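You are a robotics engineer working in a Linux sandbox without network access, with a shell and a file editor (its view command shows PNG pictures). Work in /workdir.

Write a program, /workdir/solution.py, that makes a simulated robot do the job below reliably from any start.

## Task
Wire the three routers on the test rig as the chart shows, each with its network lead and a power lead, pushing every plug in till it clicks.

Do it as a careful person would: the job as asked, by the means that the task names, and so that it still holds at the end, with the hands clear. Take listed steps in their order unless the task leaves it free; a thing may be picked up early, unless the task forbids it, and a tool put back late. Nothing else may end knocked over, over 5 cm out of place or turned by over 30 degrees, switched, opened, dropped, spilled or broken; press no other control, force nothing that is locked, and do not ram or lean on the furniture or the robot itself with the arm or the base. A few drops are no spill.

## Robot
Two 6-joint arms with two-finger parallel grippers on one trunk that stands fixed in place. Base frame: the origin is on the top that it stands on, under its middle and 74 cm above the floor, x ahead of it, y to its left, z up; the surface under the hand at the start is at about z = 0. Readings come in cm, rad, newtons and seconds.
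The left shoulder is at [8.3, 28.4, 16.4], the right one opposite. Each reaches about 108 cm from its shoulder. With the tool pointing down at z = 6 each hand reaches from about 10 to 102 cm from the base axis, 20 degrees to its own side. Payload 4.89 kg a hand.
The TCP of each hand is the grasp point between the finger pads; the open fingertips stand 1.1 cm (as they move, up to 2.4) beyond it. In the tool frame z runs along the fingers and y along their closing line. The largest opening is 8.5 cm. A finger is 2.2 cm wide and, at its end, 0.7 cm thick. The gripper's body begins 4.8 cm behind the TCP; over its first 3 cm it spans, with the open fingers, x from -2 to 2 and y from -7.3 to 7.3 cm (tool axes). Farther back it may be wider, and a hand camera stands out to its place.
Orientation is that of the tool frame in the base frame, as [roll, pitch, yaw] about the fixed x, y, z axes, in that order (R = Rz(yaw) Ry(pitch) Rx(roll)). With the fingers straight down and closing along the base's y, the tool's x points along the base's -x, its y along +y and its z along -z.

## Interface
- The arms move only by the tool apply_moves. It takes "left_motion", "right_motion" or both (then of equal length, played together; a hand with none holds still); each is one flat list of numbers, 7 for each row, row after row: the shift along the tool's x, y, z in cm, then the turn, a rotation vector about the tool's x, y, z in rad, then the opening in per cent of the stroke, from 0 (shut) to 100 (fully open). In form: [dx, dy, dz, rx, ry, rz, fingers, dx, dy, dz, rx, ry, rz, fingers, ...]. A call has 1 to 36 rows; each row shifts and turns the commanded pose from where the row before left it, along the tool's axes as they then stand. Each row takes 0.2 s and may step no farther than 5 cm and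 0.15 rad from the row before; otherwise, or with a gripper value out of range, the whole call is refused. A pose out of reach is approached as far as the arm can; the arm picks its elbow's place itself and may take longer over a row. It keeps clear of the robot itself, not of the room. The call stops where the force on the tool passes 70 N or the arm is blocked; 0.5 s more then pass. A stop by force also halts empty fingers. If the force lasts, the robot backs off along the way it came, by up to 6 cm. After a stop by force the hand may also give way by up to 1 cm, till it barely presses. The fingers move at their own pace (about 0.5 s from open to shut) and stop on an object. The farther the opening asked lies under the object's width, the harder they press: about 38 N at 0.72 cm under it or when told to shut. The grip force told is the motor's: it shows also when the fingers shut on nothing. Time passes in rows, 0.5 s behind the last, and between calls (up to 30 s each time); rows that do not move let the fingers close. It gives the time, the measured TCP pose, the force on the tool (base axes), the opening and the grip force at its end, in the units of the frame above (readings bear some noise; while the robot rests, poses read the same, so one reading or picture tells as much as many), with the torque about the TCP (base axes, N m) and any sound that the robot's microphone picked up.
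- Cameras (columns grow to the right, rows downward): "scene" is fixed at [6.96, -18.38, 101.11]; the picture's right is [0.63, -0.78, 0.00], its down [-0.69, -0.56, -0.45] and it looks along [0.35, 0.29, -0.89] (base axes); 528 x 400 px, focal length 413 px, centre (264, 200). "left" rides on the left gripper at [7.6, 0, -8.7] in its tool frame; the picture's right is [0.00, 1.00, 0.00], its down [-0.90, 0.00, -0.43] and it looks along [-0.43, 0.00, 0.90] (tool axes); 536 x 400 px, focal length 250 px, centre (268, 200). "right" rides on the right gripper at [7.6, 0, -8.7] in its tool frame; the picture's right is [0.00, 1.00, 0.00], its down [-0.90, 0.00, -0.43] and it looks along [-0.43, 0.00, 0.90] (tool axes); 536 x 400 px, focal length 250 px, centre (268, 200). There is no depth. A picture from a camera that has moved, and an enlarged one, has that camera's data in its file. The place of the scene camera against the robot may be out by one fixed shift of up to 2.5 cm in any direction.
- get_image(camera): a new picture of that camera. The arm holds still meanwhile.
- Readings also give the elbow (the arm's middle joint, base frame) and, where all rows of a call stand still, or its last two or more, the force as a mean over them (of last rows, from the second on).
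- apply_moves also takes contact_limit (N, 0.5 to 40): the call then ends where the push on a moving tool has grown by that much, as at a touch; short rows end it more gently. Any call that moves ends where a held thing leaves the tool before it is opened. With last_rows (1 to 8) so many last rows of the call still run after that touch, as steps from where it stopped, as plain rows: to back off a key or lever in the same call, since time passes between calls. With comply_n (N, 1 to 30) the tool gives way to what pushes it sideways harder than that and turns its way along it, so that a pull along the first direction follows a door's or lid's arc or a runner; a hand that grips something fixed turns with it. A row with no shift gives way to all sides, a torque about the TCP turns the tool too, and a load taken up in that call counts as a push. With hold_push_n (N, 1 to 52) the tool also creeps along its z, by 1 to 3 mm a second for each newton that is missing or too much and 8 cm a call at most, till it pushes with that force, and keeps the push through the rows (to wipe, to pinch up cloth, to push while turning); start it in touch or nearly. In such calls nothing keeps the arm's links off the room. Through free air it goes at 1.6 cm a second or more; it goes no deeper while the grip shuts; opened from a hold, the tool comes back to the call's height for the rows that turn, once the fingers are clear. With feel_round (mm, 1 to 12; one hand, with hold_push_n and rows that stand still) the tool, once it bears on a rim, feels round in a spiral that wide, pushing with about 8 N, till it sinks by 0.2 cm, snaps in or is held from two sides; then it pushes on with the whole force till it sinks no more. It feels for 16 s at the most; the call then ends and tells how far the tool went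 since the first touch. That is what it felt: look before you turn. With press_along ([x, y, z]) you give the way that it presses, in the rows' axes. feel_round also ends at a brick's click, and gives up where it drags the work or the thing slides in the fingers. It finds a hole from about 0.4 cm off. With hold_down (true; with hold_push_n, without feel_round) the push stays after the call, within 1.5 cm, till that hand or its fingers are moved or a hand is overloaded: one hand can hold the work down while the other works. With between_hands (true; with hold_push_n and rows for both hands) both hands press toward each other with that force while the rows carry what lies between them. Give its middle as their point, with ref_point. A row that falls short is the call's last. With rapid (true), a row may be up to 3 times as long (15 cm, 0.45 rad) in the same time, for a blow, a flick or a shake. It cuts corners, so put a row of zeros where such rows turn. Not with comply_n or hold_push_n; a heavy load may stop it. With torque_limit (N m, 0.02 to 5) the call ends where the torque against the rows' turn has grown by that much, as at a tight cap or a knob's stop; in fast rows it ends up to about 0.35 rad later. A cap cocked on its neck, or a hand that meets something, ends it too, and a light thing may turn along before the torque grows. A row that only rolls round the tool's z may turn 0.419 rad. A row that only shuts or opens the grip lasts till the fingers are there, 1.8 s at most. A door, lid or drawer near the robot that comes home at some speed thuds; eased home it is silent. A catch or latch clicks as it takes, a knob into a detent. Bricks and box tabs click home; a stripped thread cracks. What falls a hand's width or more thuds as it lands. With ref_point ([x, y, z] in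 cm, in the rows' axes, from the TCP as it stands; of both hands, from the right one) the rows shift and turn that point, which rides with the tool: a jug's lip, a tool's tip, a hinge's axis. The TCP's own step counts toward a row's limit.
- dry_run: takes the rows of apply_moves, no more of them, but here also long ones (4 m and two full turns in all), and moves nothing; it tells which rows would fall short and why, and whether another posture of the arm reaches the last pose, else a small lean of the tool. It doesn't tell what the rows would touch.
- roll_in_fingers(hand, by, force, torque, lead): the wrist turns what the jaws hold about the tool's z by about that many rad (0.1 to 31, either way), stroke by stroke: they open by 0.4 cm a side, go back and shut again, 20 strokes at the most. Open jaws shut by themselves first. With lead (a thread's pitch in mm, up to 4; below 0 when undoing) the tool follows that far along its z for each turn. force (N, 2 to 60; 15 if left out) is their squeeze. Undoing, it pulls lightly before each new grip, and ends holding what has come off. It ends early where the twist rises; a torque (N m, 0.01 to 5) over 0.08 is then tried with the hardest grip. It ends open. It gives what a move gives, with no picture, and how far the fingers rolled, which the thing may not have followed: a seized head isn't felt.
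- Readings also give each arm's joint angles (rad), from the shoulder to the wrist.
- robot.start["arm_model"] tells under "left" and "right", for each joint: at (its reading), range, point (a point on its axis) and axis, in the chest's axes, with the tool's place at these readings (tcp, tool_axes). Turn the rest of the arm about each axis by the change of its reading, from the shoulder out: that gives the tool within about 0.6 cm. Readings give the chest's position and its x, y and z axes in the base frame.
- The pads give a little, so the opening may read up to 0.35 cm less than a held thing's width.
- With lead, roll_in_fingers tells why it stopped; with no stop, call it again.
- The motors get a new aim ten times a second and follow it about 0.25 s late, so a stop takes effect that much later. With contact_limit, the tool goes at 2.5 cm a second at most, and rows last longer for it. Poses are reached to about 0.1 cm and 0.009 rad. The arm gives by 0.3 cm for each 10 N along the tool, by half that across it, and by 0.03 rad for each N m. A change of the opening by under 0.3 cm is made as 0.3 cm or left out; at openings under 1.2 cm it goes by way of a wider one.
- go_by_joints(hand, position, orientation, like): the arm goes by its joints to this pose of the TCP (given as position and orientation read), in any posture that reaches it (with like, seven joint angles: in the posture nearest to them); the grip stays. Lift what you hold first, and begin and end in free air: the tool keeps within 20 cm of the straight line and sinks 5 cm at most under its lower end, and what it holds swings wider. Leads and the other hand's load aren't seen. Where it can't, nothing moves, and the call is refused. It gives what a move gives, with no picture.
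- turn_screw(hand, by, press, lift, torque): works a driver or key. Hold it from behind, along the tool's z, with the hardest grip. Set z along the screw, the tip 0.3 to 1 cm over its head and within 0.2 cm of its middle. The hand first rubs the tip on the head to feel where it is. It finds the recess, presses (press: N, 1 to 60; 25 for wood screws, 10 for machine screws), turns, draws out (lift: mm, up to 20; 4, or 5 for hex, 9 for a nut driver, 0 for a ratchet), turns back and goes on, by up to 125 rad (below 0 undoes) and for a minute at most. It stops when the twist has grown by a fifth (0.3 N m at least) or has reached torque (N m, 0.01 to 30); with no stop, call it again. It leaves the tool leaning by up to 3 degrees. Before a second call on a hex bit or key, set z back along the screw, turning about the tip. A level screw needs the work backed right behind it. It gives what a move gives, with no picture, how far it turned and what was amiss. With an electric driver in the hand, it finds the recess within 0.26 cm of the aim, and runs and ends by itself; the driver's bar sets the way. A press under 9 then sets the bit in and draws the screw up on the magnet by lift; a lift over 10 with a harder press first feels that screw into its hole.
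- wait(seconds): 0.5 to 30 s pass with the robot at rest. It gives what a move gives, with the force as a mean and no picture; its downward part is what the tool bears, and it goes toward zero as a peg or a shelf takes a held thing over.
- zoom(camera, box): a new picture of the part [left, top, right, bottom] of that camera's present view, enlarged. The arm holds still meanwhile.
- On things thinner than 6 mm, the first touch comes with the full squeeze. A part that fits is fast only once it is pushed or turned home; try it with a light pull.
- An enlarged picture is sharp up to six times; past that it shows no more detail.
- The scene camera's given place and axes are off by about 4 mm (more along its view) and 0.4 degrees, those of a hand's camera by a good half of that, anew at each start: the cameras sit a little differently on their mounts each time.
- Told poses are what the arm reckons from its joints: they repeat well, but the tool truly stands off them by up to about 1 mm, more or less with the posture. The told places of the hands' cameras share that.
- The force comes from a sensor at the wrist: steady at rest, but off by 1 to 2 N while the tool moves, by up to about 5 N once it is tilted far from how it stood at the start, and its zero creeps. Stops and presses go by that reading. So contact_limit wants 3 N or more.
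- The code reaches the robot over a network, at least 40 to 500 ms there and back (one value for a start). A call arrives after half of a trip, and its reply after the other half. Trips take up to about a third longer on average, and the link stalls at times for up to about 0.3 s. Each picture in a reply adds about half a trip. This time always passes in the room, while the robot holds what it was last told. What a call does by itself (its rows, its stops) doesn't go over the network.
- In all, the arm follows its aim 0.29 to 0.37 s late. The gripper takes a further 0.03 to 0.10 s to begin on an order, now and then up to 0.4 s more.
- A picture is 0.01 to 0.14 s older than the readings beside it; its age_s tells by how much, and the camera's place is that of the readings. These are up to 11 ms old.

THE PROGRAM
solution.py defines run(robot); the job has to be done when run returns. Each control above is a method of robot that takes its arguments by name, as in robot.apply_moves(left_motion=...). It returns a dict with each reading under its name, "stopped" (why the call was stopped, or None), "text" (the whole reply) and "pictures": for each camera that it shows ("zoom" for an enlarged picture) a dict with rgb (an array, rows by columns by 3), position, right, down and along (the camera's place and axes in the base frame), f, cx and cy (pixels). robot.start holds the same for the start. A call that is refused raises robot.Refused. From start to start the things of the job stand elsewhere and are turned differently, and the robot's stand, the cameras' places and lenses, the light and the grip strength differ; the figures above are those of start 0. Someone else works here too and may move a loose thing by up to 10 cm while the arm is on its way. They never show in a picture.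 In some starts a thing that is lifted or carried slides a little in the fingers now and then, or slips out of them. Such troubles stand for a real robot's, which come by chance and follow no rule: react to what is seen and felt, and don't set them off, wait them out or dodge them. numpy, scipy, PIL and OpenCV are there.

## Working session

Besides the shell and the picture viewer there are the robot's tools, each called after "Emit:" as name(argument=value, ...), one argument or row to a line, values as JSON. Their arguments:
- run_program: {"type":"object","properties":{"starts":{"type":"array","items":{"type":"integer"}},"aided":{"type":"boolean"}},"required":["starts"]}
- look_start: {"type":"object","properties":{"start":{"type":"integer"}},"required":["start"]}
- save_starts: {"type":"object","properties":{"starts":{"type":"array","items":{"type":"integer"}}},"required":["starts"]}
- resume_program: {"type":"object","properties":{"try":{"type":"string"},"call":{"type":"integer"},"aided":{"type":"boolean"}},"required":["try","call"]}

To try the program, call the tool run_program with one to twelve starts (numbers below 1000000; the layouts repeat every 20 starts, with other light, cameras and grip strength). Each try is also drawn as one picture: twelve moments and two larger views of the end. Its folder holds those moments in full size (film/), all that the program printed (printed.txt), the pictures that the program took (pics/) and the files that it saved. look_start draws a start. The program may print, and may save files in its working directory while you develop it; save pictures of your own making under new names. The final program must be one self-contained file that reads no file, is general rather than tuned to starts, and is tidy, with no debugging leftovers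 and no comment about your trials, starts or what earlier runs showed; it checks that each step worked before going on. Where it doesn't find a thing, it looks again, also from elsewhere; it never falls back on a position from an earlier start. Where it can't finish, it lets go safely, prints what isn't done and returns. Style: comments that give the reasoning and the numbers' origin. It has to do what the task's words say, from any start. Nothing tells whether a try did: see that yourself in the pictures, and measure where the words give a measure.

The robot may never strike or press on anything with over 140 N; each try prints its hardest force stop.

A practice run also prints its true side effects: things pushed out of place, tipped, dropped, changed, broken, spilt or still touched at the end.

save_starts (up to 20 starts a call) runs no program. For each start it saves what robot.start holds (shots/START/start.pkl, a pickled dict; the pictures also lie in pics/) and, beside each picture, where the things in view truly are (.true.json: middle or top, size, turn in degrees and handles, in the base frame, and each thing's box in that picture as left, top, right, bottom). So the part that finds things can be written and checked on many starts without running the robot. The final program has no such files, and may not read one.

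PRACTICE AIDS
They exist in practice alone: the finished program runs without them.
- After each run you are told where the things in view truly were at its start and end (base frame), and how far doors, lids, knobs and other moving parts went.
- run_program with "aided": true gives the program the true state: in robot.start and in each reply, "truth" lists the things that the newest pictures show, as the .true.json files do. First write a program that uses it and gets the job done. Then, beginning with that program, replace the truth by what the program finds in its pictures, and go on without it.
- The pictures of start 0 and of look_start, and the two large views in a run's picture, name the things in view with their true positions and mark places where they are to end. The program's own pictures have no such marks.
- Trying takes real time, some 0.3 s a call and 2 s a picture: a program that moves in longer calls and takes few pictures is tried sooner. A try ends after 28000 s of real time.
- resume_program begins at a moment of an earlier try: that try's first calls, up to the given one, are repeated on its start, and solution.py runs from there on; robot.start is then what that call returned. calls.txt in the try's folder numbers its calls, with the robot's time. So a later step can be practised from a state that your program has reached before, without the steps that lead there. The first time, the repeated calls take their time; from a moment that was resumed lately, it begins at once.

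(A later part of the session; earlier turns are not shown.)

```bash
cd /workdir; ls; ls runs | tail -20; wc -l src/*.py; cat build.sh brief.sh
```

```text
__pycache__
ba0.pkl
ba0.py
brief.sh
build.sh
dev.py
geo.py
lib0.py
mont.py
old_d_job_017.py
pics
pk.py
resume_head.py
runs
sheet.py
shots
solution.py
src
src_019
start0
t1.py
t2.py
t3.py
t4.py
t5.py
view
016_start1
016_start13
016_start18
017_start18
018_start1
019_start1
019_start13
020_start13
021_start13
022_start13
023_start0
023_start1
023_start13
023_start6
024_start0
024_start1
024_start13
024_start6
024_start7
024_start8
  410 src/a_base.py
  358 src/b_leads.py
  691 src/d_job.py
   42 src/z_exp.py
   32 src/z_reach.py
 1533 total
cd /workdir; cat src/[a-y]_*.py > solution.py; if [ -n "$1" ]; then cat src/z_$1.py >> solution.py; fi; python -m py_compile solution.py
# brief log of a run
grep -v '^  push\|^board\|^down\|^grip\|^socket\|^inspect\|^entry' runs/$1/printed.txt | sed "s/'white /'w/g; s/'black /'b/g; s/'cream /'c/g; s/'supply /'s/g; s/'switch /'sw/g; s/'//g; s/, /,/g; s/: /:/g" | cut -c1-${2:-230}
```

```bash
cd /workdir; cat src/a_base.py
```

```text
"""Wire the three routers on the test rig: six leads, twelve plugs, one plug at a time.

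Lengths are in cm, angles in rad, forces in N. All looking is done with the hand cameras.
"""
import itertools
from dataclasses import dataclass

import cv2
import numpy as np
from numpy.lib.stride_tricks import sliding_window_view
from scipy.optimize import least_squares, linear_sum_assignment, minimize
from scipy.spatial.transform import Rotation

# ---------------------------------------------------------------- the rig and the leads
# The rig's own frame: the origin lies on the table under the middle of the row of boxes,
# x goes into their fronts, y runs along them to the left. Sizes are measured on the rig.
BOARD_TOP = 1.4
BOARD_DEPTH, BOARD_HALF_LENGTH = 24.0, 38.0     # the part in front of the boxes
SOCKET_HEIGHT = 4.8
SOCKETS = {
    "white LAN1": 35.55, "white LAN2": 32.85, "white WAN": 29.75, "white 12V": 25.25,
    "switch 1": 18.65, "switch 2": 15.85, "switch 3": 13.05, "switch 4": 10.25,
    "black LAN1": 4.55, "black LAN2": 1.85, "black WAN": -1.25, "black 12V": -5.75,
    "supply A": -12.35, "supply B": -15.55, "supply C": -18.75,
    "cream LAN1": -24.45, "cream LAN2": -27.15, "cream WAN": -30.25, "cream 12V": -34.75,
}
POWER_SOCKETS = [name for name in SOCKETS if "12V" in name or "supply" in name]
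NETWORK_SOCKETS = [name for name in SOCKETS if name not in POWER_SOCKETS]

# The chart: "Yellow 1, green 2, red 3: to the blue WAN ports. Black leads, 12 V: A to white,
# B to black, C to cream." Each row: colour, cord length, left socket, right socket.
CHART = [
    ("yellow", 30.0, "white WAN", "switch 1"),
    ("green", 33.0, "switch 2", "black WAN"),
    ("red", 55.0, "switch 3", "cream WAN"),
    ("black", 48.0, "white 12V", "supply A"),
    ("black", 48.0, "black 12V", "supply B"),
    ("black", 48.0, "supply C", "cream 12V"),
]

# ---------------------------------------------------------------- poses
DOWN = np.diag([-1.0, 1.0, -1.0])   # fingers down; the camera rides on the robot's side of them
UP = np.array([0.0, 0.0, 1.0])


def turned(yaw, pitch=0.0, roll=0.0):
    """Axes whose x heads along yaw and points upward by pitch."""
    return Rotation.from_euler("ZYX", [yaw, -pitch, roll]).as_matrix()


def heading(yaw):
    return np.stack([np.cos(yaw), np.sin(yaw), 0.0 * yaw], axis=-1)


def bearing(vectors):
    return np.arctan2(vectors[..., 1], vectors[..., 0])


def distance(first, second):
    return np.linalg.norm(first - second, axis=-1)


def unit(vectors):
    return vectors / np.linalg.norm(vectors, axis=-1, keepdims=True)


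def wrapped(angle):
    return (angle + np.pi) % (2 * np.pi) - np.pi


@dataclass
class Pose:
    """Place and turn of a plug (x toward its tip), of the rig, or of a hand.

    For a hand, x points away from its camera and z toward its wrist, so it holds a level plug
    upright when both have the same yaw, and a positive pitch leans the wrist back.
    """
    at: np.ndarray
    yaw: float = 0.0
    pitch: float = 0.0
    roll: float = 0.0

    @classmethod
    def of(cls, at, axes, near=0.0):
        """Of the yaws that give these axes, the one nearest to near is taken."""
        yaw, dip, roll = Rotation.from_matrix(axes).as_euler("ZYX")
        return cls(np.asarray(at, float), near + wrapped(yaw - near), -dip, roll)

    @property
    def axes(self):
        return turned(self.yaw, self.pitch, self.roll)

    def world(self, points):
        return self.at + np.asarray(points, float) @ self.axes.T

    def local(self, points):
        return (np.asarray(points, float) - self.at) @ self.axes

    def shifted(self, by):
        return Pose(self.at + by, self.yaw, self.pitch, self.roll)

    def __mul__(self, inner):
        return Pose.of(self.world(inner.at), self.axes @ inner.axes, self.yaw + inner.yaw)

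    def inverse(self):
        return Pose.of(-self.at @ self.axes, self.axes.T, -self.yaw)

    def raised(self, height):
        return self.shifted(max(0.0, height - self.at[2]) * UP)


# ---------------------------------------------------------------- pictures
FINGER_TIP = 2.4            # beyond the TCP, at the small openings used on plugs
FINGER_HALF_WIDTH = 1.1


class View:
    """A hand camera's picture, with the hand's pose and the correction of its mount."""

    def __init__(self, picture, hand_pose, opening, mount):
        self.rgb = np.asarray(picture["rgb"], np.float32)
        self.f = picture["f"]
        self.centre = np.array([picture["cx"], picture["cy"]], float)
        self.told_at = np.array(picture["position"], float)
        self.told_axes = np.column_stack([picture[k] for k in ("right", "down", "along")])
        self.hand_pose, self.opening = hand_pose, opening
        self.remount(mount)

    def remount(self, mount):
        self.at = self.told_at + self.told_axes @ mount[:3]
        self.axes = self.told_axes @ Rotation.from_rotvec(mount[3:]).as_matrix()

    def project(self, points):
        seen = (np.asarray(points, float) - self.at) @ self.axes
        return self.centre + self.f * seen[..., :2] / np.maximum(seen[..., 2:], 0.1)

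    def sample(self, points, image=None):
        """The picture's colours (or another image's values) at a grid of points in space."""
        pixels = (self.project(points) - 0.5).astype(np.float32)
        return cv2.remap(self.rgb if image is None else image, pixels[..., 0], pixels[..., 1],
                         cv2.INTER_LINEAR, borderMode=cv2.BORDER_REPLICATE)

    def shows(self, points):
        """Which points lie in the picture and are not hidden by the hand's own gripper."""
        pixels = self.project(points)
        inside = np.all((pixels > 1) & (pixels < np.array(self.rgb.shape[1::-1]) - 1), axis=-1)
        eye = self.hand_pose.local(self.at)
        sight = self.hand_pose.local(points) - eye
        # The line of sight where it passes the fingers' near edge.
        passing = eye + sight * ((-FINGER_HALF_WIDTH - eye[0]) / np.maximum(sight[..., :1], 1e-3))
        above_tip = passing[..., 2] + FINGER_TIP + 0.1
        aside = np.abs(passing[..., 1]) - self.opening / 2
        # It may still meet a pad's face farther on, where it has spread by up to a third.
        spread = np.abs(passing[..., 1]) * np.clip(above_tip / 9.0, 0, 0.34)
        on_finger = (above_tip > 0) & (aside + spread > -0.05) & (aside < 1.5 + above_tip)
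        return inside & ~on_finger & (above_tip < 6.0)


def grid(origin, first, second, shape, step):
    """Points of a plane: rows run along first, columns along second, from origin."""
    rows, columns = np.meshgrid(np.arange(shape[0]), np.arange(shape[1]), indexing="ij")
    return origin + step * (rows[..., None] * first + columns[..., None] * second)


def blurred(image, sigma):
    return cv2.GaussianBlur(image, (0, 0), sigma)


def tint(rgb, colour):
    """How strongly each pixel shows a colour, as a share of its brightness."""
    r, g, b = np.moveaxis(rgb, -1, 0)
    excess = {"red": r - 2 * g + np.minimum(b, g),
              "green": g - np.maximum(r, b),
              "yellow": np.minimum(r, g) - b - 0.5 * np.abs(r - g),
              "blue": b - r}[colour]
    return excess / (rgb.max(axis=-1) + 15.0)


# ---------------------------------------------------------------- hands
SIGNS = {"left": 1, "right": -1}
STROKE = 8.5
ROW_SHIFT, ROW_TURN, MOST_ROWS = 4.0, 0.14, 36      # a little under the interface's limits
TRAVEL_HEIGHT = 16.0        # of the TCP with empty fingers; the boxes are 8.2 high


def told_pose(reply, side):
    """A hand's pose. Its wrist can turn past a half turn; the joints tell which way it has."""
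    joints = reply[side + "_joint angles"]
    wound = (joints[-1] - joints[0]) * SIGNS[side]      # the arms are mirror images
    axes = Rotation.from_euler("xyz", reply[side + "_orientation"]).as_matrix()
    return Pose.of(reply[side + "_position"], axes @ DOWN, wound)


class Hand:
    """One arm. Moves are reckoned from the measured pose, so errors never add up."""

    def __init__(self, robot, side):
        self.robot, self.side = robot, side
        self.sign = SIGNS[side]
        first_joint = robot.start["arm_model"][side]["point"][0]
        self.base = (np.array(robot.start["chest position"]) + first_joint) * [1, 1, 0]
        # High and out on its own side, where the other arm has the whole rig to itself.
        self.parked = Pose(np.array([36.0, self.sign * 45.0, 37.0]))
        self.mount = np.zeros(6)
        self.opening = STROKE
        self.snapped = False
        self.note(robot.start)

    def note(self, reply):
        self.pose = told_pose(reply, self.side)
        self.width = reply[self.side + "_gripper_width"]
        self.force = np.array(reply[self.side + "_contact_force"], float)
        self.stopped = reply["stopped"]
        self.snapped |= any("snap" in line or "click" in line
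                            for line in reply["text"].splitlines() if line.startswith("heard"))

    def rows(self, path, shift=ROW_SHIFT, turn=ROW_TURN):
        """Rows along straight lines through the poses; yaw never wraps, so no wrist winds up."""
        rows, now = [], self.pose
        for goal in path:
            start = now
            swing = np.array([goal.yaw - start.yaw, goal.pitch - start.pitch,
                              goal.roll - start.roll])
            count = int(np.ceil(max(np.linalg.norm(goal.at - start.at) / shift,
                                    np.abs(swing).sum() / turn, 1)))
            for share in np.arange(1, count + 1) / count:
                step = Pose(start.at + share * (goal.at - start.at),
                            *(np.array([start.yaw, start.pitch, start.roll]) + share * swing))
                tool = now.axes @ DOWN
                spin = Rotation.from_matrix(tool.T @ step.axes @ DOWN).as_rotvec()
                rows.append([*((step.at - now.at) @ tool), *spin, 100 * self.opening / STROKE])
                now = step
        return rows

    def still(self, count=1):
        return [[0.0] * 6 + [100 * self.opening / STROKE]] * count

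    def play(self, rows, **options):
        """Run the rows; True if nothing stopped them."""
        for first in range(0, len(rows), MOST_ROWS):
            motion = [float(v) for row in rows[first:first + MOST_ROWS] for v in row]
            self.note(self.robot.apply_moves(**{self.side + "_motion": motion}, **options))
            if self.stopped:
                return False
        return True

    def move(self, *path, shift=ROW_SHIFT, **options):
        """Go through the poses; True if the hand got there. The still row lets it settle."""
        done = self.play(self.rows(path, shift) + self.still(), **options)
        return (done and distance(self.pose.at, path[-1].at) < 1.0
                and abs(self.pose.yaw - path[-1].yaw) < 0.1)

    def travel(self, goal):
        """Go over the top of the rig to a pose; an arm that gets stuck is unwound and tries again."""
        def go():
            return self.move(self.pose.raised(TRAVEL_HEIGHT), goal.raised(TRAVEL_HEIGHT), goal)
        return go() or (self.unwind() and go())

    def unwind(self):
        """Park by the joints, in the posture of the start."""
        log("UNWIND", self.side, self.pose.at, self.pose.yaw, self.pose.pitch, self.stopped)
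        self.move(self.pose.raised(self.parked.at[2]))
        try:
            self.note(self.robot.go_by_joints(
                hand=self.side, position=self.parked.at.tolist(), orientation=[np.pi, 0.0, np.pi],
                like=list(self.robot.start[self.side + "_joint angles"])))
        except self.robot.Refused:
            return False
        return not self.stopped

    def park(self):
        if distance(self.pose.at, self.parked.at) > 2.0:
            self.travel(self.parked)

    def reaches(self, *path):
        motion = [float(v) for row in self.rows(path, 15.0, 0.6)[:MOST_ROWS] for v in row]
        try:
            reply = self.robot.dry_run(**{self.side + "_motion": motion})
        except self.robot.Refused:
            return False
        return "fall short" not in reply["text"]

    def open_to(self, opening):
        self.opening = opening
        return self.play(self.still(3))

    def look(self, at=None, zoom=1.0):
        """A picture; enlarged around a point in space if one is given."""
        if at is None:
            picture = self.robot.get_image(camera=self.side)["pictures"][self.side]
        else:
            picture = self.robot.zoom(camera=self.side, box=self.box(at, zoom))["pictures"]["zoom"]
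        return View(picture, self.pose, self.width, self.mount)

    def box(self, at, zoom):
        # The camera keeps its place on the hand, so the picture at the start stands for any.
        then = told_pose(self.robot.start, self.side)
        view = View(self.robot.start["pictures"][self.side], then, STROKE, self.mount)
        whole = np.array(view.rgb.shape[1::-1])
        size = np.round(whole / zoom)
        corner = np.clip(np.round(view.project(then.world(self.pose.local(at))) - size / 2),
                         0, whole - size)
        return [int(v) for v in (*corner, *(corner + size))]


# ---------------------------------------------------------------- finding the rig
def socket_at(rig, name):
    return rig.world([0.0, SOCKETS[name], SOCKET_HEIGHT])


def rough_rig(views):
    """Match the routers' blue and yellow frames, as a pattern, in the plane of the sockets.

    Returns the best pose and how many routers show there.
    """
    step, shape = 0.2, (300, 800)
    points = grid(np.array([15.0, -80.0, SOCKET_HEIGHT]), heading(0.0), heading(np.pi / 2),
                  shape, step)
    spots = {}
    for colour in ("blue", "yellow"):
        seen = []
        for view in views:
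            flat = view.sample(points, tint(view.rgb, colour))
            seen.append((blurred(flat, 0.6 / step) - blurred(flat, 2.0 / step))
                        * view.shows(points))
        # A frame stands out from its surroundings by 0.1 or more.
        spots[colour] = np.clip(np.max(seen, axis=0) / 0.1, 0, None).astype(np.float32)

    def frame(name, yaw):
        y = SOCKETS[name] / step
        offset = np.float32([[1, 0, y * np.cos(yaw)], [0, 1, -y * np.sin(yaw)]])
        return cv2.warpAffine(spots["blue" if "WAN" in name else "yellow"], offset, shape[::-1],
                              flags=cv2.WARP_INVERSE_MAP | cv2.INTER_LINEAR)

    best = (-1.0, None, 0)
    for yaw in np.radians(np.arange(-30, 30.1, 1.0)):
        routers = np.array([np.cbrt(frame(box + " WAN", yaw) * frame(box + " LAN1", yaw)
                                    * frame(box + " LAN2", yaw))
                            for box in ("white", "black", "cream")])
        score = routers.sum(axis=0)
        i, j = np.unravel_index(score.argmax(), shape)
        if score[i, j] > best[0]:
            best = (score[i, j], Pose(points[i, j] * [1, 1, 0], yaw),
                    int((routers[:, i, j] > 0.4).sum()))
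    return best[1:]


def socket_pixel(view, rig, name, reach):
    """Where an empty socket shows, within reach of its expected place; None if it is unclear.

    A socket looks the same when turned half round, whatever its colours and the light, so
    its middle is the point about which the straightened picture best matches itself.
    """
    step = 0.04
    half = np.array([0.55, 0.55] if name in POWER_SOCKETS else [0.65, 0.85])
    window, span = np.round(half / step).astype(int), int(round(reach / step))
    across = rig.axes[:, 1]
    middle = socket_at(rig, name)
    corner = middle - step * ((window[0] + span) * UP + (window[1] + span) * across)
    if not view.shows(middle + np.outer([-0.7, 0, 0.7], half[1] * across)).all():
        return None
    patch = np.sqrt(view.sample(grid(corner, UP, across, 2 * (window + span) + 1, step)))
    tiles = sliding_window_view(blurred(patch, 1.0) - blurred(patch, 5.0), 2 * window + 1,
                                axis=(0, 1))
    match = np.einsum("ijckl,ijckl->ij", tiles, tiles[..., ::-1, ::-1])
    plausible = np.ones(match.shape, bool)
    if name in NETWORK_SOCKETS:     # a dark hole with a lighter frame on all four sides
        shade = sliding_window_view(blurred(patch.max(axis=-1), 2.0), 2 * window + 1)
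        rows, columns = window
        plausible = (shade[..., [0, -1, rows, rows], [columns, columns, 0, -1]].min(axis=-1)
                     > 1.04 * shade[..., rows, columns])
    i, j = np.unravel_index((match * plausible).argmax(), match.shape)
    if (min(i, j) == 0 or max(i, j) == 2 * span or match[i, j] < 0.5 * (tiles[i, j] ** 2).sum()
            or match[i, j] < match[i - 1:i + 2, j - 1:j + 2].max()):
        return None

    def summit(before, top, after):
        return (before - after) / (2 * (before + after - 2 * top))

    rise = i - span + summit(*match[i - 1:i + 2, j])
    side = j - span + summit(*match[i, j - 1:j + 2])
    return view.project(middle + step * (rise * UP + side * across))


def fit_rig(views, rig, names, reach, mount=None):
    """The rig's pose from the sockets seen; with a mount given, that is refined along with it.

    Returns the pose, the mount and how many sightings agree with them.
    """
    sightings = [(view, name, pixel) for view in views for name in names
                 if np.linalg.norm(socket_at(rig, name) - view.at) < 36.0   # too small beyond
                 for pixel in [socket_pixel(view, rig, name, reach)] if pixel is not None]
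    if not sightings:
        return rig, mount, 0
    # What is known beforehand: the rig within about 1 cm, a mount as the interface says.
    start = np.r_[rig.at[:2], rig.yaw, [] if mount is None else np.zeros(6)]
    spread = np.r_[1.0, 1.0, 0.02, [0.25] * 3, [0.005] * 3][:len(start)]

    def misses(x):
        if mount is not None:
            for view in views:
                view.remount(x[3:])
        pose = Pose(np.r_[x[:2], 0.0], x[2])
        off = np.ravel([(view.project(socket_at(pose, name)) - pixel) / view.f
                        for view, name, pixel in sightings]) / 0.002    # about half a pixel
        return np.r_[off / (1 + off ** 2) ** 0.25, (x - start) / spread]    # strays count less

    x = least_squares(misses, start, x_scale=spread).x
    agreeing = (np.abs(misses(x)[:2 * len(sightings)]).reshape(-1, 2).max(axis=1) < 1.5).sum()
    return Pose(np.r_[x[:2], 0.0], x[2]), (None if mount is None else x[3:]), int(agreeing)
```

```bash
cd /workdir; cat src/b_leads.py
```

```text
# ---------------------------------------------------------------- finding plugs and cords
COLOURS = ("yellow", "green", "red", "black")
PLUG_HEIGHT, BODY_HALF_LENGTH, RELIEF_END, CORD_RADIUS = 1.2, 1.25, 2.35, 0.22
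LYING_HEIGHT = BOARD_TOP + PLUG_HEIGHT / 2


def ring(x, half_width, half_height):
    around = np.arange(12) * np.pi / 6
    return np.column_stack([np.full(12, x), half_width * np.cos(around),
                            half_height * np.sin(around)])


def corners(xs, half_width, half_height):
    return np.array(list(itertools.product(xs, (-half_width, half_width),
                                           (-half_height, half_height))))


class Kind:
    """A plug's measures and the points that span its three parts, about its body's middle."""

    def __init__(self, width, tip, nose):
        self.width, self.tip, self.nose = width, tip, nose
        edge = 0.2      # radius of the body's edges
        ball = np.array([d for d in itertools.product((-1, 0, 1), repeat=3) if any(d)], float)
        ball *= edge / np.linalg.norm(ball, axis=1, keepdims=True)
        core = corners((edge - BODY_HALF_LENGTH, BODY_HALF_LENGTH - edge), width / 2 - edge,
                       PLUG_HEIGHT / 2 - edge)
        self.body = (core[:, None] + ball).reshape(-1, 3)
        self.relief = np.vstack([ring(-BODY_HALF_LENGTH, 0.46, 0.46), ring(-RELIEF_END, 0.33, 0.33)])


NETWORK = Kind(1.5, 2.55, np.vstack([corners((1.25, 2.35), 0.585, 0.4),
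                                     corners((2.55,), 0.585, 0.2)]))
POWER = Kind(1.2, 2.2, np.vstack([ring(1.25, 0.275, 0.275), ring(1.95, 0.275, 0.275),
                                  ring(2.12, 0.2, 0.2), ring(2.2, 0.08, 0.08)]))


def kind_of(colour):
    return POWER if colour == "black" else NETWORK


def likeness(view, rig, close=False, dimmest=0.35):
    """For each lead's colour, metal and wood: how much each pixel looks like it, 0 to 1.

    All is judged against the bare board and the pixel's surroundings, as light and colour
    cast vary. Surroundings count as at least dimmest times as vivid as the board.
    """
    rgb = blurred(view.rgb, 0.7)
    spots = grid(rig.world([-BOARD_DEPTH, -BOARD_HALF_LENGTH, BOARD_TOP]), *rig.axes.T[:2],
                 (96, 304), 0.25)
    bare = view.sample(spots, rgb)[view.shows(spots)]
    wood = np.median(bare if len(bare) > 20 else rgb.reshape(-1, 3), axis=0)
    per_cm = view.f / (view.at[2] - BOARD_TOP)
    wide = np.ones((2 * int(1.7 * per_cm) + 1,) * 2, np.uint8)      # wider than any plug

    def vividness(c):
        return 3 * c.max(axis=-1) - 2 * c.min(axis=-1)

    def saturation(c):
        return 1 - c.min(axis=-1) / (c.max(axis=-1) + 1)

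    margins = {"metal": (0.55 - saturation(rgb) / saturation(wood)) / 0.3,
               "wood": (rgb[..., 0] - rgb[..., 1]) / (rgb.max(axis=-1) + 15.0) / 0.2}
    # Black plastic is dim and, even where it glints, grey; wood in shadow keeps its colour.
    around = cv2.morphologyEx(blurred(vividness(rgb), 1.5), cv2.MORPH_CLOSE, wide)
    around = np.clip(around / vividness(wood), dimmest, 1.1) * vividness(wood)
    margins["black"] = (0.62 - vividness(rgb) / around) / 0.4
    for colour, gap in (("yellow", 0.12), ("green", 0.3), ("red", 0.22)):
        shown = tint(rgb, colour)       # gap: half of what a plug in glare has over wood
        around = np.maximum(cv2.morphologyEx(blurred(shown, 1.5), cv2.MORPH_OPEN, wide),
                            tint(wood, colour))
        gap = np.maximum(gap - 0.45 * (around - tint(wood, colour)), 0.11)  # the table is greenish
        margins[colour] = (shown - around - gap) / gap
    maps = {name: np.clip(0.5 + m, 0, 1).astype(np.float32) for name, m in margins.items()}
    # Green blurred into wood passes for yellow, and any lead in deep shade for black.
    maps["yellow"] *= 1 - cv2.dilate(maps["green"], np.ones((5, 5), np.uint8))
    maps["black"] *= 1 - np.max([maps[c] for c in COLOURS[:3]], axis=0) * (saturation(rgb) > 0.45)
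    if close:   # near by, the shade beside a plug shows, and need not be taken for it
        maps["black"] *= np.maximum(maps["metal"], np.clip(2 * margins["black"] - 1, 0, 1))
    return maps


def outline(view, points):
    return cv2.convexHull(np.round(16 * (view.project(points) - 0.5)).astype(np.int32))


def paint(image, hull, value):
    cv2.fillConvexPoly(image, hull, value, shift=4)


def seated_pose(rig, name):
    return rig * Pose(np.array([-BODY_HALF_LENGTH, SOCKETS[name], SOCKET_HEIGHT]))


def beyond_board(rig, points):
    """How far points lie beyond the board's edge; below zero on the board."""
    x, y, _ = rig.local(points).T
    return np.maximum(-x - BOARD_DEPTH, np.abs(y) - BOARD_HALF_LENGTH)


def lying_height(rig, at):
    return LYING_HEIGHT if beyond_board(rig, at) < 0 else PLUG_HEIGHT / 2


class Plan:
    """The board and the table round it from above, as one map for each colour of lead."""
    STEP, SHAPE, CORNER = 0.15, (253, 774), np.array([-38.0, -58.0, LYING_HEIGHT - 0.1])

    def __init__(self, views, rig, fixtures):
        """fixtures: sets of points whose hulls are to be left out, as they are no loose leads."""
        self.rig, self.eyes = rig, [view.at for view in views]
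        points = grid(rig.world(self.CORNER), *rig.axes.T[:2], self.SHAPE, self.STEP)
        sums = {name: np.zeros(self.SHAPE) for name in (*COLOURS, "wood")}
        weights = np.full(self.SHAPE, 1e-9)
        for view in views:
            loose = np.ones(view.rgb.shape[:2], np.float32)
            for fixture in fixtures:
                paint(loose, outline(view, fixture), 0)
            weight = view.shows(points) * (40 / np.linalg.norm(points - view.at, axis=-1)) ** 12
            maps = likeness(view, rig)
            for name in sums:
                sums[name] += weight * view.sample(points, maps[name] * loose)
            weights += weight
        before_boxes = rig.local(points)[..., 0] < -0.5
        self.maps = {c: (sums[c] / weights * before_boxes).astype(np.float32) for c in COLOURS}
        self.wood = (sums["wood"] / weights).astype(np.float32)

    def read(self, image, points):
        """A map's values at points given in the base frame."""
        cells = ((self.rig.local(points) - self.CORNER) / self.STEP).astype(np.float32)
        flat = cells.reshape(-1, cells.shape[-2], 3)
        return cv2.remap(image, flat[..., 1], flat[..., 0], cv2.INTER_LINEAR).reshape(cells.shape[:-1])

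    def board(self):
        """Where the board lies in the rig's supposed frame, by its front and side edges."""
        front = [(-BOARD_DEPTH, y, 0, 1, 0, 0) for y in np.linspace(-30, 30, 21)]
        sides = [(x, side * BOARD_HALF_LENGTH, 0, 0, -side, 0)
                 for x in np.linspace(-22, -12, 8) for side in (-1, 1)]
        edge, inward = np.hsplit(np.array(front + sides), 2)
        # Wide gaps draw the fit in from afar, narrow ones make it sharp.
        gaps = np.array([0.15, 0.3, 0.6, 1.5, 3, 6, 10])[:, None, None] * inward

        def pose(x):
            return Pose(np.r_[x[:2], 0.0], x[2])

        def contrast(x):
            inside, outside = self.read(self.wood, (self.rig * pose(x)).world([edge + gaps, edge - gaps]))
            return (inside - outside).mean()

        return pose(climb(contrast, np.zeros(3), np.diag([3.0, 3.0, 0.08]), halvings=5)[0])

    def clutter(self, points):
        return self.read(np.max(list(self.maps.values()), axis=0), points)

    def crowding(self, spared=None):
        """A map of how near leads lie, leaving out the one along the spared points."""
        image = np.max(list(self.maps.values()), axis=0)
        if spared is not None:
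            cells = (self.rig.local(spared) - self.CORNER)[:, 1::-1] / self.STEP
            for part, width in ((cells, 1.0), (cells[:3], 2.4)):    # the cord, its plug
                cv2.polylines(image, [np.round(part).astype(np.int32)], False, 0, int(width / self.STEP))
        return blurred(image, 1.1 / self.STEP)

    def at_height(self, plug, height):
        """The pose at another height that shows in the same place on the maps."""
        eye = min(self.eyes, key=lambda at: distance(at, plug.at))
        return Pose(eye + (plug.at - eye) * (height - eye[2]) / (plug.at[2] - eye[2]), plug.yaw)

    def plugs(self, colour):
        """(score, pose) of what looks like a loose plug of this colour, the best first."""
        image, half = self.maps[colour], kind_of(colour).width / 2

        def patch(xs, ys):
            return np.array([(x, y, 0) for x in xs for y in ys], float)

        along, both = np.linspace(-1, 1, 5), np.array([-1, 1])
        nose_end = 2.6 if colour == "black" else 1.8    # a barrel may look black itself
        parts = [(1.0, patch(along, np.linspace(0.2 - half, half - 0.2, 4))),       # body
                 (0.4, patch((-1.5, -1.9, -2.3, -2.8, -3.3), (0,))),                # relief, cord
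                 (-0.5, patch(along, both * (half + 0.45))),                        # beside it
                 (-0.2, patch((1.8, 2.2, -2.1, -2.6), both * (half + 0.05))),       # shoulders
                 (-0.4, patch(nose_end + np.array([0, 0.4, 0.8]), (-0.15, 0.15)))]  # no cord ahead
        thick = blurred(image, 0.45 / self.STEP)
        peaks = ((thick > 0.5) & (thick == cv2.dilate(thick, np.ones((5, 5), np.uint8)))
                 & (blurred(image, 1.6 / self.STEP) < 0.6))
        yaws = np.arange(72) * np.pi / 36
        turns = np.array([turned(yaw) for yaw in yaws])
        offsets = patch(np.arange(-0.9, 1, 0.15), np.arange(-0.9, 1, 0.15))
        found = []
        for cell in np.argwhere(peaks):
            middles = self.rig.world(self.CORNER + self.STEP * np.r_[cell, 0]) + offsets
            means = [self.read(image, middles[:, None, None] + points @ turns.transpose(0, 2, 1)
                               ).mean(axis=-1) for _, points in parts]
            score = sum(w * m for (w, _), m in zip(parts, means)) - 2 * np.maximum(0.75 - means[0], 0)
            i, j = np.unravel_index(score.argmax(), score.shape)
            found.append((float(score[i, j]), self.at_height(Pose(middles[i], wrapped(yaws[j])),
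                                                             lying_height(self.rig, middles[i]))))
        kept = []
        for score, pose in sorted(found, key=lambda item: -item[0]):
            if score > 0.55 and all(np.linalg.norm(pose.at - p.at) > 1.1 and
                                    np.linalg.norm(p.local(pose.at) / [2.4, 0.9, 9]) > 1
                                    for _, p in kept):
                kept.append((score, pose))
        return kept

    def trace(self, colour, plug, length):
        """The cord behind a plug: points 0.7 cm apart, and how plainly each one shows.

        Many paths are grown at once and the best kept; a cord cannot bend sharply, which
        carries a path straight over a crossing.
        """
        step, bends = 0.7, np.linspace(-0.3, 0.3, 9)
        # Only what is thin counts, and a faint cord as much as a plain one.
        image = cv2.morphologyEx(blurred(self.maps[colour], 0.1 / self.STEP), cv2.MORPH_TOPHAT,
                                 cv2.getStructuringElement(cv2.MORPH_ELLIPSE, (9, 9)))
        image = 0.75 * np.minimum(image / 0.15, 1) + 0.25 * image
        paths = self.at_height(plug, self.CORNER[2]).world([[[-RELIEF_END, y, 0]] for y in (-0.2, 0, 0.2)])
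        yaws, scores = np.full(3, plug.yaw + np.pi), np.zeros(3)
        for _ in range(int(length / step)):
            yaw = yaws[:, None] + bends
            way = step * np.stack([np.cos(yaw), np.sin(yaw), 0 * yaw], axis=-1)
            ends = paths[:, -1:] + way
            shown = (self.read(image, ends) + self.read(image, ends - way / 2)) / 2
            score = scores[:, None] + shown - 2 * np.maximum(0.5 - shown, 0) - 4 * bends ** 2
            order = np.argsort(-score, axis=None)
            state = np.column_stack([ends[..., :2].reshape(-1, 2) / 0.25, yaw.ravel() / 0.12])
            order = order[np.sort(np.unique(np.round(state[order]), axis=0, return_index=True)[1])]
            parent, bend = np.unravel_index(order[:200], score.shape)
            paths = np.concatenate([paths[parent], ends[parent, bend][:, None]], axis=1)
            yaws, scores = yaw[parent, bend], score[parent, bend]
        return paths[0], self.read(image, paths[:1])[0]


class Silhouette:
    """How well a plug in some pose would fit one close picture, by its colour and its edges."""

    def __init__(self, view, rig, colour, near, dimmest=0.35):
        self.view, self.kind = view, kind_of(colour)
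        distance = (near.at - view.at) @ view.axes[:, 2]
        self.pixel = distance / view.f
        rows, columns = np.indices(view.rgb.shape[:2])
        rays = np.dstack([(columns + 0.5 - view.centre[0]) / view.f,
                          (rows + 0.5 - view.centre[1]) / view.f, np.ones(rows.shape)])
        self.shown = view.shows(view.at + distance * rays @ view.axes.T).astype(np.float32)
        self.plastic = (2 * likeness(view, rig, True, dimmest)[colour] - 1) * self.shown
        sigma = 0.05 / self.pixel
        soft = blurred(np.sqrt(view.rgb), sigma)
        # Scaled so that a sharp edge reads as its step in brightness.
        self.slopes = [2.5 * sigma * np.gradient(soft, axis=axis) for axis in (1, 0)]

    def parts(self, pose):
        """The outlines of nose, body and relief, and a picture with 1, 2 and 3 on them."""
        hulls = [outline(self.view, pose.world(part))
                 for part in (self.kind.nose, self.kind.body, self.kind.relief)]
        labels = np.zeros(self.plastic.shape, np.uint8)
        for label, hull in enumerate(hulls, 1):
            paint(labels, hull, label)
        return hulls, labels

    def edges(self, hull, labels, hidden_by):
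        """Length of this outline that lies on edges of the picture, less the length that does not."""
        loop = np.vstack([hull[:, 0], hull[:1, 0]]) / 16.0
        sides = np.diff(loop, axis=0)
        reach = np.r_[0, np.cumsum(np.hypot(*sides.T))]
        stations = (np.arange(60) + 0.5) * reach[-1] / 60
        side = np.searchsorted(reach, stations) - 1
        along = sides[side] / np.hypot(*sides[side].T)[:, None]
        points = loop[side] + along * (stations - reach[side])[:, None]
        outward = along[:, ::-1] * [1, -1]
        outside = (points + 3 * outward).astype(np.float32)[None]
        free = ~np.isin(cv2.remap(labels, outside, None, cv2.INTER_NEAREST)[0], hidden_by)
        free &= cv2.remap(self.shown, outside, None, cv2.INTER_NEAREST)[0] > 0
        at = points.astype(np.float32)[None]
        step = np.abs(sum(cv2.remap(slope, at, None, cv2.INTER_LINEAR)[0] * outward[:, [k]]
                          for k, slope in enumerate(self.slopes))).max(axis=1)
        return (step / (step + 2.0) - 0.2)[free].sum() * self.pixel * reach[-1] / 60

    def score(self, pose):
        hulls, labels = self.parts(pose)
        plastic = cv2.compare(labels, 1, cv2.CMP_GT)
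        area = cv2.mean(self.plastic, plastic)[0] * cv2.countNonZero(plastic) * self.pixel ** 2
        return 0.6 * area + sum(self.edges(hull, labels, hidden_by)
                                for hull, hidden_by in zip(hulls, ((2, 3), (3,), (2,))))

    def share(self, pose):
        """The share of the plastic in view that has the right colour."""
        plastic = self.parts(pose)[1] > 1
        return 0.5 + 0.5 * self.plastic[plastic].sum() / (self.shown[plastic].sum() + 1)


def climb(score, start, steps, halvings=3):
    """The nearest maximum of score, by trying each step both ways and halving them."""
    best, top = np.array(start, float), score(start)
    for scale in 0.5 ** np.arange(halvings + 1):
        moved = True
        while moved:
            moved = False
            for step in (*steps, *(-np.array(steps))):
                tried = best + scale * np.array(step)
                value = score(tried)
                if value > top + 1e-4:
                    best, top, moved = tried, value, True
    return best, top


def beyond_noise(value, noise):
    return value if abs(value) > noise else 0.0


def lying_pose(silhouettes, guess):
    """A loose plug's pose. From two sides its height and slope show too; it mostly lies flat."""
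    sight = guess.local(silhouettes[0].view.at)
    steps = [[0.3, 0, 0, 0, 0], [0, 0.2, 0, 0, 0], [0, 0, 0.3, 0, 0], [0, 0, 0, 0.12, 0],
             [0, 0, 0, 0, 0.12], [*(0.4 * sight / sight[2]), 0, 0]]

    def pose(x):
        return Pose(guess.world(x[:3]), guess.yaw + x[3], guess.pitch + x[4])

    def score(x):
        return sum(s.score(pose(x)) for s in silhouettes) - 0.15 * abs(x[2]) - 0.4 * abs(x[4])

    # Edges guide only from near by, so the start is the best of a coarse net.
    starts = [[x, y, 0, 0, 0] for x in np.arange(-0.9, 1, 0.15) for y in (-0.3, -0.15, 0, 0.15, 0.3)]
    best, top = climb(score, max(starts, key=score), steps)
    best[4] = beyond_noise(best[4], 0.08)       # a slope is not seen more finely than this
    return pose(best), top


def held_pose(silhouette, expected, tip_ahead=None):
    """A held plug's pose in the hand's frame.

    The pads keep it in line sideways. The picture tells little along the line of sight, so
    there the plug is taken to have slid lengthwise, unless a touch has told how far ahead its
    tip is.
    """
    hand = silhouette.view.hand_pose
    sight = expected.local(hand.local(silhouette.view.at))
    tip = [silhouette.kind.tip, 0, 0]

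    def pose(x):
        return Pose(expected.world(x[:3]), 0.0, expected.pitch + x[3])

    def score(x):
        doubt = 0.05 * abs(x[0]) + 0.25 * abs(x[2]) + 0.4 * abs(x[3])
        if tip_ahead is not None:
            doubt += 2 * abs(expected.local(pose(x).world(tip))[0] - tip_ahead)
        return silhouette.score(hand * pose(x)) - doubt

    steps = [[0.3, 0, 0, 0], [0, 0.15, 0, 0], [0, 0, 0.25, 0], [0, 0, 0, 0.15],
             [*(0.3 * sight / sight[2]), 0], [0, 0, -0.15 * tip[0], 0.15]]
    tries = [climb(score, max(([x, 0, 0, pitch] for x in np.arange(-1.5, 1.1, 0.1)), key=score), steps)
             for pitch in (0, -0.2, 0.2, -0.45, 0.45)]
    best = max(tries, key=lambda item: item[1])[0]
    log("   raw held", best)
    best[3] = beyond_noise(best[3] - 0.03, 0.045)   # a level plug reads 0.03, give or take 0.04
    return pose(best)
```

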